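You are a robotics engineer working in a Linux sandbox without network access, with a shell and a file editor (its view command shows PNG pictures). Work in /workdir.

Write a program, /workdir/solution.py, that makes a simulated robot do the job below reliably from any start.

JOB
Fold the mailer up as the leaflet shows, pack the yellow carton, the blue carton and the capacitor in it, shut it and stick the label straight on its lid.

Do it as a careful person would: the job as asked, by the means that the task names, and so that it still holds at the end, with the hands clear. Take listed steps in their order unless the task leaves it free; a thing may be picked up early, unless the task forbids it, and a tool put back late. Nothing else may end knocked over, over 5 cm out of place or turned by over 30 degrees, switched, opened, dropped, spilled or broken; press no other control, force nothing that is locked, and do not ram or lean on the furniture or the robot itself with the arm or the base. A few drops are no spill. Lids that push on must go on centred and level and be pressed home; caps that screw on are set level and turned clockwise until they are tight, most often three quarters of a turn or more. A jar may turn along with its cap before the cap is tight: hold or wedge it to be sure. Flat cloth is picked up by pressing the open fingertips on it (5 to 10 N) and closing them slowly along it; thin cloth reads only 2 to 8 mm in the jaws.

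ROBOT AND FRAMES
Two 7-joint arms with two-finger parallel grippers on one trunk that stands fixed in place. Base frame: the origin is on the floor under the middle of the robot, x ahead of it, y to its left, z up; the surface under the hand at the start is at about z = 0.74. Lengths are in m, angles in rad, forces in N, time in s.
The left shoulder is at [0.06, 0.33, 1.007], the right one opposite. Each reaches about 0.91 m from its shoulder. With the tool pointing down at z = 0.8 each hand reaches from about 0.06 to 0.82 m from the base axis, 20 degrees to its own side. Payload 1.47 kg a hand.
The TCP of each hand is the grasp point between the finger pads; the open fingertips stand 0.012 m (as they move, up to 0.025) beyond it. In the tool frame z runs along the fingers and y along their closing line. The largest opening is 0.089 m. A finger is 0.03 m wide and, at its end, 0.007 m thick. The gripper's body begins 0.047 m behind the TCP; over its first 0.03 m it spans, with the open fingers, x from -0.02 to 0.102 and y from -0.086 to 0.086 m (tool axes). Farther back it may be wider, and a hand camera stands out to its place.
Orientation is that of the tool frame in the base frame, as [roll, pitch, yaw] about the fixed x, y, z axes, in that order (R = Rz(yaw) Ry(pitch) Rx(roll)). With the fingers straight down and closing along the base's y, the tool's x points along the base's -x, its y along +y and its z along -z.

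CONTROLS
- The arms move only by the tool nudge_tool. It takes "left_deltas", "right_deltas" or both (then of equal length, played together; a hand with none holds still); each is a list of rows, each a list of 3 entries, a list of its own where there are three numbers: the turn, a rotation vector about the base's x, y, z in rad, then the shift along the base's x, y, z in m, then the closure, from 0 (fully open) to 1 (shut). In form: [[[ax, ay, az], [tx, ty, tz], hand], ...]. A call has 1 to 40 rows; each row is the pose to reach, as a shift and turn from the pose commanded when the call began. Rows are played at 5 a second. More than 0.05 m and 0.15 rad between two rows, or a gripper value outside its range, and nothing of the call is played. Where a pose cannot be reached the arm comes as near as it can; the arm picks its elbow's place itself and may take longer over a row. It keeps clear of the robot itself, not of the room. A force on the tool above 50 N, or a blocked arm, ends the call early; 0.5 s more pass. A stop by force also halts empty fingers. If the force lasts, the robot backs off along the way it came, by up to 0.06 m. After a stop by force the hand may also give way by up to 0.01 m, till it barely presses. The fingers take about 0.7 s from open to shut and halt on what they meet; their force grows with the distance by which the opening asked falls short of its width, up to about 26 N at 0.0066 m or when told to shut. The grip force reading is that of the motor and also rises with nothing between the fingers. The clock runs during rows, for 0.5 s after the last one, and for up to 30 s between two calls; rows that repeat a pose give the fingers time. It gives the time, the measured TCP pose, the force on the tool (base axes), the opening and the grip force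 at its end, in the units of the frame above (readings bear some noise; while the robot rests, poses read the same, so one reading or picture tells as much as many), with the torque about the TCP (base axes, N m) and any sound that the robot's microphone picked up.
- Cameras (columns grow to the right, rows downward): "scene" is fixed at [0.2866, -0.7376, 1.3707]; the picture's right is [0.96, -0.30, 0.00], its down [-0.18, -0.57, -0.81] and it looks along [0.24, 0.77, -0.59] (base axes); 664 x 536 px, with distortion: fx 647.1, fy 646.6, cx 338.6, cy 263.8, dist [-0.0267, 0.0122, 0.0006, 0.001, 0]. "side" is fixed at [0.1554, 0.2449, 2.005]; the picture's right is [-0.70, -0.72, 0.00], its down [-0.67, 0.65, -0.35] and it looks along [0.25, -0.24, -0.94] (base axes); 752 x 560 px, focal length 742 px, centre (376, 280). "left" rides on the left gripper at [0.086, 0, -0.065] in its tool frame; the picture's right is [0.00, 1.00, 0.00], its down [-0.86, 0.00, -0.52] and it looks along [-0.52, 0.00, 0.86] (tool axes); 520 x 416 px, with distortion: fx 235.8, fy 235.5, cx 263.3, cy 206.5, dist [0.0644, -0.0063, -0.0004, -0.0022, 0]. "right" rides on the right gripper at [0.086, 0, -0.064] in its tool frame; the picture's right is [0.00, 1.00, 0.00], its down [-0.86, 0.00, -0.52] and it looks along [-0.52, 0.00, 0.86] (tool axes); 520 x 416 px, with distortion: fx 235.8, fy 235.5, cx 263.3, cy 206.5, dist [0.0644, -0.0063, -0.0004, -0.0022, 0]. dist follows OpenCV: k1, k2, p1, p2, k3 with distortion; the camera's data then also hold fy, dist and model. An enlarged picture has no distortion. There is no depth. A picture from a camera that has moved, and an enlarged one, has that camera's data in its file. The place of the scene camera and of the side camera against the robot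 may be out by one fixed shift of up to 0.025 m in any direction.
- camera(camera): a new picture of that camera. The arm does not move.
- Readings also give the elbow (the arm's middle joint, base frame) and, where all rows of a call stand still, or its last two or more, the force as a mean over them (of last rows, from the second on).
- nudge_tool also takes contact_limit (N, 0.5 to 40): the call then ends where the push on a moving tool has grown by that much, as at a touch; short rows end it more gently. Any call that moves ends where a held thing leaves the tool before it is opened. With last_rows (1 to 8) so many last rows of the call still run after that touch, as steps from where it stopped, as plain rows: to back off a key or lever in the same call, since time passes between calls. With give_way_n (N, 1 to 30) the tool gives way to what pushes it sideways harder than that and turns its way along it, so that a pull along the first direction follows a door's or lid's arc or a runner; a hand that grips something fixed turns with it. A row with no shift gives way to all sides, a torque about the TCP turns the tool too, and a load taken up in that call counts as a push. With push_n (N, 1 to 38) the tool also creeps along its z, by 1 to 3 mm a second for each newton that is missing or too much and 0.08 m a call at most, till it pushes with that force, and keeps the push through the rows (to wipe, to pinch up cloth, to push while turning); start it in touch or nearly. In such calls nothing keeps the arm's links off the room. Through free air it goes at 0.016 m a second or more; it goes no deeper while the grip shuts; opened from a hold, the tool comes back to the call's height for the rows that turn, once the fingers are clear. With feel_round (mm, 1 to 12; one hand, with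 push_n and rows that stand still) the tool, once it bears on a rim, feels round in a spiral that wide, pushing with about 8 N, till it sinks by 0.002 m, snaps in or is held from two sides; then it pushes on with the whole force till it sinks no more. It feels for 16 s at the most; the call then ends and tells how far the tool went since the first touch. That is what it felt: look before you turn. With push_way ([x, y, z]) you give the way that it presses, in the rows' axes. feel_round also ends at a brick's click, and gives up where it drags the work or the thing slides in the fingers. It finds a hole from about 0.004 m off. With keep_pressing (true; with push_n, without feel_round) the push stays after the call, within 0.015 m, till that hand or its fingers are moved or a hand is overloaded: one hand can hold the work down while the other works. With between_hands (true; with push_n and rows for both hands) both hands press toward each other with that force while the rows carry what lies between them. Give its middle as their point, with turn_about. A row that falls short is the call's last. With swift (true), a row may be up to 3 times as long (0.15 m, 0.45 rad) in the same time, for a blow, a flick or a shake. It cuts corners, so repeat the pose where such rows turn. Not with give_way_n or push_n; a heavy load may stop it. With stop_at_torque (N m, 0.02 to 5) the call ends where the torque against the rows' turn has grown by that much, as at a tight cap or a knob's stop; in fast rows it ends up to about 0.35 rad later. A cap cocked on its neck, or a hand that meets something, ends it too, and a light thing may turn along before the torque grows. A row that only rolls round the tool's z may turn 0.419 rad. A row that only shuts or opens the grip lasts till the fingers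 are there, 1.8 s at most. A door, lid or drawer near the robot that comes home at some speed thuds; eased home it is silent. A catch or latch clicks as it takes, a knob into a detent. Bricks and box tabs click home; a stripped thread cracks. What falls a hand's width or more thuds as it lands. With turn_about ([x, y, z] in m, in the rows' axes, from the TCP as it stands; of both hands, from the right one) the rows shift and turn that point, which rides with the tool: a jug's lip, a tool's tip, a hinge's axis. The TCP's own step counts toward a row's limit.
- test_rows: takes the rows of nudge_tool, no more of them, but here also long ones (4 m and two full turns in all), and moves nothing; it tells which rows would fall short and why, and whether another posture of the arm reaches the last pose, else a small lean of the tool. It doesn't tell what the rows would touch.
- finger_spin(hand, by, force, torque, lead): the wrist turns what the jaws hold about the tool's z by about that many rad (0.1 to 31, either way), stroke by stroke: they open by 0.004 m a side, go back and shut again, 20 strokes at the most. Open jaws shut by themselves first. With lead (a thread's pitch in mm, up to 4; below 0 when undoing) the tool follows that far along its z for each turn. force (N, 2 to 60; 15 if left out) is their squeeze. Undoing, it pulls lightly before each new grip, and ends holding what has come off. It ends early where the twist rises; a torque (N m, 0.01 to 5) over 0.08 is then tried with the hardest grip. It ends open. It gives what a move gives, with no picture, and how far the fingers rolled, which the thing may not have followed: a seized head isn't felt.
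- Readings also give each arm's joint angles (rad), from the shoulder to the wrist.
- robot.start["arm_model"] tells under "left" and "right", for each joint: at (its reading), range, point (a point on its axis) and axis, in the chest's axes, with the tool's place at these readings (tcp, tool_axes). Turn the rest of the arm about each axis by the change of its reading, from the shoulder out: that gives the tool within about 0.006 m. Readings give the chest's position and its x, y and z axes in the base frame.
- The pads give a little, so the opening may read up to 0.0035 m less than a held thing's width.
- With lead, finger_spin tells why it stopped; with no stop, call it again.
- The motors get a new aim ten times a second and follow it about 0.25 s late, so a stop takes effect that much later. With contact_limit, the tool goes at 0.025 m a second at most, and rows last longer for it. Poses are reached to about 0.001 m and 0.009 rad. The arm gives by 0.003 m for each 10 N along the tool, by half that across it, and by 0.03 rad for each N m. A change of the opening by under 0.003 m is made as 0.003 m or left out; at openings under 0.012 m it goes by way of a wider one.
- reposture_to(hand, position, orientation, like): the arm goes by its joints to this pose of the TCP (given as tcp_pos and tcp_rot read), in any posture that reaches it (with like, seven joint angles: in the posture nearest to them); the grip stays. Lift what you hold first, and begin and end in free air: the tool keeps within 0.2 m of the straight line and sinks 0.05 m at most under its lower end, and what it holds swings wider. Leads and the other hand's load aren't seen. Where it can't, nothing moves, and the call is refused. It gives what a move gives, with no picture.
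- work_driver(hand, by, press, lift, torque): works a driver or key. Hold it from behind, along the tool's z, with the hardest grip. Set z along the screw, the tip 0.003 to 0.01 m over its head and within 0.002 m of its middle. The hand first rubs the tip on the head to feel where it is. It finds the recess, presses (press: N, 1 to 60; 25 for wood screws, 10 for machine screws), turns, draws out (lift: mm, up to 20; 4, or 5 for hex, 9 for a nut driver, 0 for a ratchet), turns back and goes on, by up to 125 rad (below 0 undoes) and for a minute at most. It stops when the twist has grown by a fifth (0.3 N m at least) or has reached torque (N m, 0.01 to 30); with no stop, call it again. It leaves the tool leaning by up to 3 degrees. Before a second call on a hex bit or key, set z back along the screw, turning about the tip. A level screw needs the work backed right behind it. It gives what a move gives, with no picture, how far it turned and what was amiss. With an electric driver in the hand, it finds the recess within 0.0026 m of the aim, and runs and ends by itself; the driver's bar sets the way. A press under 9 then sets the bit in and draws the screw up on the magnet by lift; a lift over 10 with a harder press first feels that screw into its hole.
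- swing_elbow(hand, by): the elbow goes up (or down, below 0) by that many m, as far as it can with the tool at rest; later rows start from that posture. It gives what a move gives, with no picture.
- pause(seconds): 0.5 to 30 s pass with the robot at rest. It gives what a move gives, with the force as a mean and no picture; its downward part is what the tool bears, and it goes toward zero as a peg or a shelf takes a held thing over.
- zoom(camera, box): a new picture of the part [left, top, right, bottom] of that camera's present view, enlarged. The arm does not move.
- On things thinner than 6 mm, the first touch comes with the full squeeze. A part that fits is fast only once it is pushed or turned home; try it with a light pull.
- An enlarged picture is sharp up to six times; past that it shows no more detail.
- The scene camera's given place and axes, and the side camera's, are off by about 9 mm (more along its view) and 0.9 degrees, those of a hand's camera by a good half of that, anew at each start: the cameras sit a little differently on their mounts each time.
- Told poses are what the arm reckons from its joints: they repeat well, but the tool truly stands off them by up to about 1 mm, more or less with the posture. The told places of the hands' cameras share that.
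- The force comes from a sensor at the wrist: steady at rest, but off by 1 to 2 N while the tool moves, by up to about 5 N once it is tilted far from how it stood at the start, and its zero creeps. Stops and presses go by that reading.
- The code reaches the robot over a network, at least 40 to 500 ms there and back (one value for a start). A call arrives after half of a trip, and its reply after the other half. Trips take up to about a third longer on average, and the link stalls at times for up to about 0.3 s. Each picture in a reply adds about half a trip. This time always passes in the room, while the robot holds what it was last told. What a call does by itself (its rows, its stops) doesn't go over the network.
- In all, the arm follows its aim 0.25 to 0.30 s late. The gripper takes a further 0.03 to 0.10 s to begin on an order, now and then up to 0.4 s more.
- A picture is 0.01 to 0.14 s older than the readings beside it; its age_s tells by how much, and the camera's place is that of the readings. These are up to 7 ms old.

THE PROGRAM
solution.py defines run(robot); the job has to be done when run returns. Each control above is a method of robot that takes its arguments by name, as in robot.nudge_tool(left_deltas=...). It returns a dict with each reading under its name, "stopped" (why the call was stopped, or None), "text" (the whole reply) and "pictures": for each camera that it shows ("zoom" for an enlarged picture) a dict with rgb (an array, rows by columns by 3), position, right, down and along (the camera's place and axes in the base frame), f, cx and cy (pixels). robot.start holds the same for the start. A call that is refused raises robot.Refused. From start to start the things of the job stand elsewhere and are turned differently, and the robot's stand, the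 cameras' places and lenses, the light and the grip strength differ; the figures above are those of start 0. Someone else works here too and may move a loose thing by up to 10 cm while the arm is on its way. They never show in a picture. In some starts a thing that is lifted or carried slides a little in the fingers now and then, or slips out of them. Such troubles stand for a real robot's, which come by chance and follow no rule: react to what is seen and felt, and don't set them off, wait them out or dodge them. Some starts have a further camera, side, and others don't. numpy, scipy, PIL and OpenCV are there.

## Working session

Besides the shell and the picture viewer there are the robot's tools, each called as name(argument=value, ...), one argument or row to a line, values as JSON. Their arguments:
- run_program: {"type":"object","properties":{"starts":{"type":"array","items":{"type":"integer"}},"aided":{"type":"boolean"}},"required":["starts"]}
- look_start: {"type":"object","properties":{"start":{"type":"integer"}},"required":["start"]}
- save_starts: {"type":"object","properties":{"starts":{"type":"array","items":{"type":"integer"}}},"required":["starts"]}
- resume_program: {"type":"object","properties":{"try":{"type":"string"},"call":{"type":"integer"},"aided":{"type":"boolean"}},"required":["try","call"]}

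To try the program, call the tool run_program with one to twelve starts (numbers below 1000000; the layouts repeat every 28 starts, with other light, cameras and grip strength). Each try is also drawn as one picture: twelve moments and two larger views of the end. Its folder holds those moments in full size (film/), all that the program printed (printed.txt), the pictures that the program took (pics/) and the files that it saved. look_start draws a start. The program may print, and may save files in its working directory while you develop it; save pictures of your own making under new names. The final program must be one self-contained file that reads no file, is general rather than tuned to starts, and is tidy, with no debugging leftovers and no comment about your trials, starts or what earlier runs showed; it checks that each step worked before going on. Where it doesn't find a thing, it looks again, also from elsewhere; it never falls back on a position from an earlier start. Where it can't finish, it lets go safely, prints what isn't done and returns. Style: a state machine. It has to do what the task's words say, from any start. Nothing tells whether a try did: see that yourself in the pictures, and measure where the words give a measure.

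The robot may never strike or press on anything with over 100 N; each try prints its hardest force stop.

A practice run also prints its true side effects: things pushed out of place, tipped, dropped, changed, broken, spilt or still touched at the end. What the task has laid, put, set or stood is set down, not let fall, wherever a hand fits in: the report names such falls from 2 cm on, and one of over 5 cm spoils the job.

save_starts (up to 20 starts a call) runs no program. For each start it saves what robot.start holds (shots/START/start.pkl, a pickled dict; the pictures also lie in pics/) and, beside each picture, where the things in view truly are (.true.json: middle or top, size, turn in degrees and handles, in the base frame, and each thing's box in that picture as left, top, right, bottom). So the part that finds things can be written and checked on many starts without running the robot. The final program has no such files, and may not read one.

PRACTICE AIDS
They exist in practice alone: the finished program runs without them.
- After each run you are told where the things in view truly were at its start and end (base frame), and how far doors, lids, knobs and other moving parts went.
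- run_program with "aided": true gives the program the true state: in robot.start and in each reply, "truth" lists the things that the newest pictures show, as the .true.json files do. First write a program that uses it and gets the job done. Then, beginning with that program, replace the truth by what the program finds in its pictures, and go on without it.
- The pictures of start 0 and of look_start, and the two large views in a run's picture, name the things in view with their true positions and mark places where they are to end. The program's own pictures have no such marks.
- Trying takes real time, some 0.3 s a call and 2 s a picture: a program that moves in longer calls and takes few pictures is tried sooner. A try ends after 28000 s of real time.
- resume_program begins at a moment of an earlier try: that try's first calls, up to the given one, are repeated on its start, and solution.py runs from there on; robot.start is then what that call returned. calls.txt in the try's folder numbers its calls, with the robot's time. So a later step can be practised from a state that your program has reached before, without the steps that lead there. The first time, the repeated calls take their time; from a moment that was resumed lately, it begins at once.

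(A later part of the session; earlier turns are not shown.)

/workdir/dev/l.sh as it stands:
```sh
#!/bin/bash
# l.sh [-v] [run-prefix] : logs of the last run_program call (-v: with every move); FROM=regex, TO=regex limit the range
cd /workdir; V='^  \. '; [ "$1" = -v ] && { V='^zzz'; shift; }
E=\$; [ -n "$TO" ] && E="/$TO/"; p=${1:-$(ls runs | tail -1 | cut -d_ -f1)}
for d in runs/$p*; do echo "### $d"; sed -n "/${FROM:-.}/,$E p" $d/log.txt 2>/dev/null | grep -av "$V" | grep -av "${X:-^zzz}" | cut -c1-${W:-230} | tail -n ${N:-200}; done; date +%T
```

resume_program(
  try="runs/055_start0",
  call=123,
  aided=true,
)

```text
start 0: the program ran to its end; ended at 650 s after 142 calls; force stops 0; side effects: none; picture: runs/056_start0/film.png
truly, at the start (base frame, m): mailer middle [0.451, -0.114, 0.741], turned -101.0 degrees; yellow carton middle [0.436, 0.207, 0.749], turned 130.0 degrees; mailer inside top [0.455, -0.114, 0.743], turned -101.0 degrees; blue carton middle [0.682, 0.219, 0.748], turned -104.0 degrees; capacitor middle [0.576, 0.058, 0.749], turned -76.0 degrees; label middle [0.56, -0.348, 0.816], turned -121.0 degrees; mailer left inner wall middle [0.485, 0.063, 0.741], turned to -0.0 degrees (shut 90.0, open 0.0); mailer left wall top middle [0.479, 0.032, 0.741], turned to -0.0 degrees (shut 90.0, open 0.0); mailer left front ear middle [0.393, 0.005, 0.741], turned to -0.0 degrees (shut 90.0, open 0.0); mailer left outer wall middle [0.473, 0.0, 0.741], turned to -0.0 degrees (shut 90.0, open 0.0); mailer right outer wall middle [0.429, -0.227, 0.741], turned to -0.0 degrees (shut 90.0, open 0.0); mailer right wall top middle [0.423, -0.259, 0.741], turned to -0.0 degrees (shut 90.0, open 0.0); mailer right front ear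 middle [0.353, -0.201, 0.741], turned to -0.0 degrees (shut 90.0, open 0.0); mailer right inner wall middle [0.416, -0.291, 0.741], turned to -0.0 degrees (shut 90.0, open 0.0); mailer right back ear middle [0.509, -0.232, 0.741], turned to 0.0 degrees (shut 90.0, open 0.0); mailer left back ear middle [0.549, -0.026, 0.741], turned to 0.0 degrees (shut 90.0, open 0.0)
truly, at the end (base frame, m): mailer middle [0.47, -0.015, 0.741], turned -98.0 degrees; yellow carton middle [0.471, 0.031, 0.752], turned -9.0 degrees; mailer inside top [0.474, -0.016, 0.743], turned -98.0 degrees; blue carton middle [0.456, -0.058, 0.751], turned 82.0 degrees; capacitor middle [0.603, 0.147, 0.749], turned -77.0 degrees; label middle [0.56, -0.348, 0.816], turned -121.0 degrees; mailer tuck flap middle [0.521, -0.023, 0.926], turned to 0.5 degrees (shut 90.0, open 0.0); mailer right lid wing middle [0.507, -0.118, 0.851], turned to 1.1 degrees (shut 90.0, open 0.0); mailer left lid wing middle [0.535, 0.072, 0.851], turned to 0.8 degrees (shut 90.0, open 0.0); mailer lid middle [0.521, -0.023, 0.85], turned to 0.4 degrees (shut 90.0, open 0.0); mailer right wall top middle [0.457, -0.097, 0.801], turned to 78.1 degrees (shut 90.0, open 0.0); mailer left wall top middle [0.482, 0.067, 0.8], turned to 94.0 degrees (shut 90.0, open 0.0); mailer right inner wall middle [0.458, -0.093, 0.773], turned to 101.0 degrees (shut 90.0, open 0.0); mailer right outer wall middle [0.457, -0.1, 0.771], turned to 89.6 degrees (shut 90.0, open 0.0); mailer right front ear middle [0.429, -0.093, 0.769], turned to 89.5 degrees (shut 90.0, open 0.0); mailer left front ear middle [0.453, 0.071, 0.769], turned to 89.4 degrees (shut 90.0, open 0.0)
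truly, parts that move: mailer left inner wall turns from 90 (shut) to 0 (open) degrees: -0 at the start, -0 to 108.8 on the way, 85.3 at the end; mailer left wall top turns from 90 (shut) to 0 (open) degrees: -0 at the start, -0.1 to 94.8 on the way, 94 at the end; mailer left front ear turns from 90 (shut) to 0 (open) degrees: -0 at the start, -1.2 to 151.5 on the way, 89.4 at the end; mailer left outer wall turns from 90 (shut) to 0 (open) degrees: -0 at the start, -0 to 90.3 on the way, 89.5 at the end; mailer right outer wall turns from 90 (shut) to 0 (open) degrees: -0 at the start, -0 to 90.4 on the way, 89.6 at the end; mailer right wall top turns from 90 (shut) to 0 (open) degrees: -0 at the start, -0.2 to 98.4 on the way, 78.1 at the end; mailer right front ear turns from 90 (shut) to 0 (open) degrees: -0 at the start, -1.2 to 153.8 on the way, 89.5 at the end; mailer right inner wall turns from 90 (shut) to 0 (open) degrees: -0 at the start, -0 to 105.8 on the way, 101 at the end
blue: left hand out of reach, approached as far as the arm can: row 1 (row 1: the arm would meet the other arm
blue: the blue carton is not where it is expected
```

```bash
cd /workdir; X=' rise \| rest \| back_out \|view_from\|roll_side\|put_down\| pack \|hold_front' dev/l.sh -v; grep -a click runs/056*/log.txt
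```

```text
### runs/056_start0
== left side call 123 t335 real0
  . 126 t347 ease r [41,-51.4,36] [-0.1,0.1,0.2] g2.8 | M [-1.9,1.1,-0.6] 
  . 130 t355 bear r [40.7,-52.3,33.6] [1,0,11.9] g2.8 | M [-1.9,1.1,-0.6] 
  . 139 t374 bear l [-80.7,-0,62.8] [0.8,1.9,13.3] g0.0 r [40.9,-52.4,33.3] [0.8,0,12.2] g2.8 | Ltop=95 Lin=84 M [-1.9,1.1,-0.6]  heard: click
  . 140 t376 ease l [-81.1,-0,63.2] [-0.4,-0.4,0.6] g0.0 r [40.9,-52.4,33.3] [1.3,0.1,12.8] g2.8 | M [-1.9,1.1,-0.6] 
  . 143 t381 ease r [40.6,-51.5,34.8] [0.5,0.2,-0.3] g2.8 | M [-1.9,1.1,-0.6] 
  look 150 lr sup 0.99 err [0.3,-0.5,0.1] Lout=89/90 Ltop=89/95 Lin=98/84 moved [-1.5,0.6,-0.5]
== right side call 150 t392 real116
  . 153 t401 bear l [-44.8,-53.3,34.9] [1.8,-1.3,11.6] g3.2 | 
  look 155 r sup 0.98 err [0.9,-2.1,0.8] moved [-0.5,-1.8,0.6]
  . 157 t415 ease l [-45.2,-50.7,35.2] [0.1,0.3,-0.2] g2.8 | M [-0.9,2.1,-0.8] 
  . 161 t423 bear l [-44.7,-50.5,32.3] [1.3,-0.5,11.5] g3.2 | Rin=3 Rtop=3 Rout=5 M [-9.9,1.7,-0.8] 
  . 171 t442 ease l [-45,-50.5,28.2] [-0.3,0.1,0.2] g2.8 | M [-10.9,1.6,-0.8] 
  look 178 lr sup 1.00 err [0.7,-1.2,-0.7] Rout=89/90 Rtop=91/78 Rin=96/101 moved [-11.1,-0.6,-0.5]
== yellow call 178 t454 real234
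  . 179 t459 fetch l [-218.8,-123.5,87.4] [-1,-0.1,0] g52.0 | 
  item 180 yell sup 0.88 err [0.9,0.6,-0.2]
  . 181 t461 fetch l [-219.2,-123.8,7.6] [-0.8,-0,0.3] g52.0 | 
  . 182 t463 fetch l [-218.6,-123.8,7.3] [-0.3,-0.2,0.2] g36.0 | 
  item 193 yell sup 0.68 err [0.7,-0.8,0.5]
== blue call 193 t491 real283
  . 194 t498 fetch l [-264.2,174.9,87.4] [-0.4,-0.1,0.2] g56.4 | 
  item 195 blue sup 0.77 err [0.5,-1.2,-0.5]
  . 196 t500 fetch l [-264,173.2,7.4] [-0.7,-0.1,0.2] g56.4 | 
  . 197 t501 fetch l [-263.6,174.1,7.9] [-0.9,-0.3,-0.2] g40.0 | 
!! blue: left hand out of reach, approached as far as the arm can: row 1 (row 1: the arm would meet the other arm; short by 0.023 m and 0.035 rad)
== blue call 224 t550 real363
  look 227 lr sup 1.00 err [0.5,-1.5,-0.7] moved [-0.1,-0.3,-0]
  . 228 t560 fetch r [22.8,-3.2,89] [0.4,-0.1,0.1] g56.0 | M [-0.5,1.5,0.7] 
  item 229 blue sup 0.48 err [0.1,2.6,-0.7]
  . 231 t568 fetch r [44.4,-8.6,92.1] [0.4,-0.8,0.1] g56.0 | M [-0.5,1.5,0.7] 
  item 232 blue sup 0.00 err [0.1,2.6,-0.7]
  item 237 blue sup 0.53 err [0.6,0.5,-1.2]
  . 238 t586 fetch r [43.7,-7.3,87.6] [0.5,-0.2,0] g56.0 | M [-0.5,1.5,0.7] 
  item 239 blue sup 0.00 err [0.6,0.5,-1.2]
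  item 244 blue sup 0.53 err [0.3,0.2,-0.4]
  . 245 t603 fetch r [43.3,-6.4,87.6] [0.5,0.1,-0.2] g56.0 | M [-0.5,1.5,0.7] 
  item 246 blue sup 0.00 err [0.3,0.2,-0.4]
  item 251 blue sup 0.53 err [0.3,0.5,-0.6]
  . 252 t620 fetch r [43.5,-7.2,87.6] [0.9,-0.3,0.2] g56.4 | M [-0.5,1.5,0.7] 
  item 253 blue sup 0.00 err [0.3,0.5,-0.6]
  item 258 blue sup 0.53 err [0.4,0.2,-0.6]
  . 259 t638 fetch r [44,-7.2,87.8] [0.5,-0.3,-0.2] g56.4 | M [-0.5,1.5,0.7] 
  item 260 blue sup 0.00 err [0.4,0.2,-0.6]
  item 265 blue sup 0.53 err [0.3,0,0.9]
!! blue: the blue carton is not where it is expected
== end call 265 t650 real490
14:17:41
  . 139 t374 bear l [-80.7,-0,62.8] [0.8,1.9,13.3] g0.0 r [40.9,-52.4,33.3] [0.8,0,12.2] g2.8 | Ltop=95 Lin=84 M [-1.9,1.1,-0.6]  heard: click
  . 167 t436 roll_side l [-41.5,-50.6,29.2] [5.3,-0.8,12.1] g2.8 r [82.6,-0.8,9.3] [-1.8,0.7,-0] g24.8 | Rin=96 Rtop=85 M [-7.8,1,-0.8]  heard: click
```

```bash
cd /workdir && wc -l dev/*.py
```

```text
    13 dev/build.py
    89 dev/dbg.py
   474 dev/exp_back.py
   422 dev/exp_ears.py
   556 dev/exp_label.py
   558 dev/exp_lid.py
   418 dev/exp_walls.py
   131 dev/folds.py
   127 dev/harness.py
   562 dev/job.py
    37 dev/kin.py
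    33 dev/lib0.py
   108 dev/lib1.py
   109 dev/model.py
    14 dev/mont.py
   282 dev/motion.py
     7 dev/pics.py
   174 dev/plan.py
   187 dev/steps.py
    18 dev/vis.py
   345 dev/vision.py
  4664 total
```

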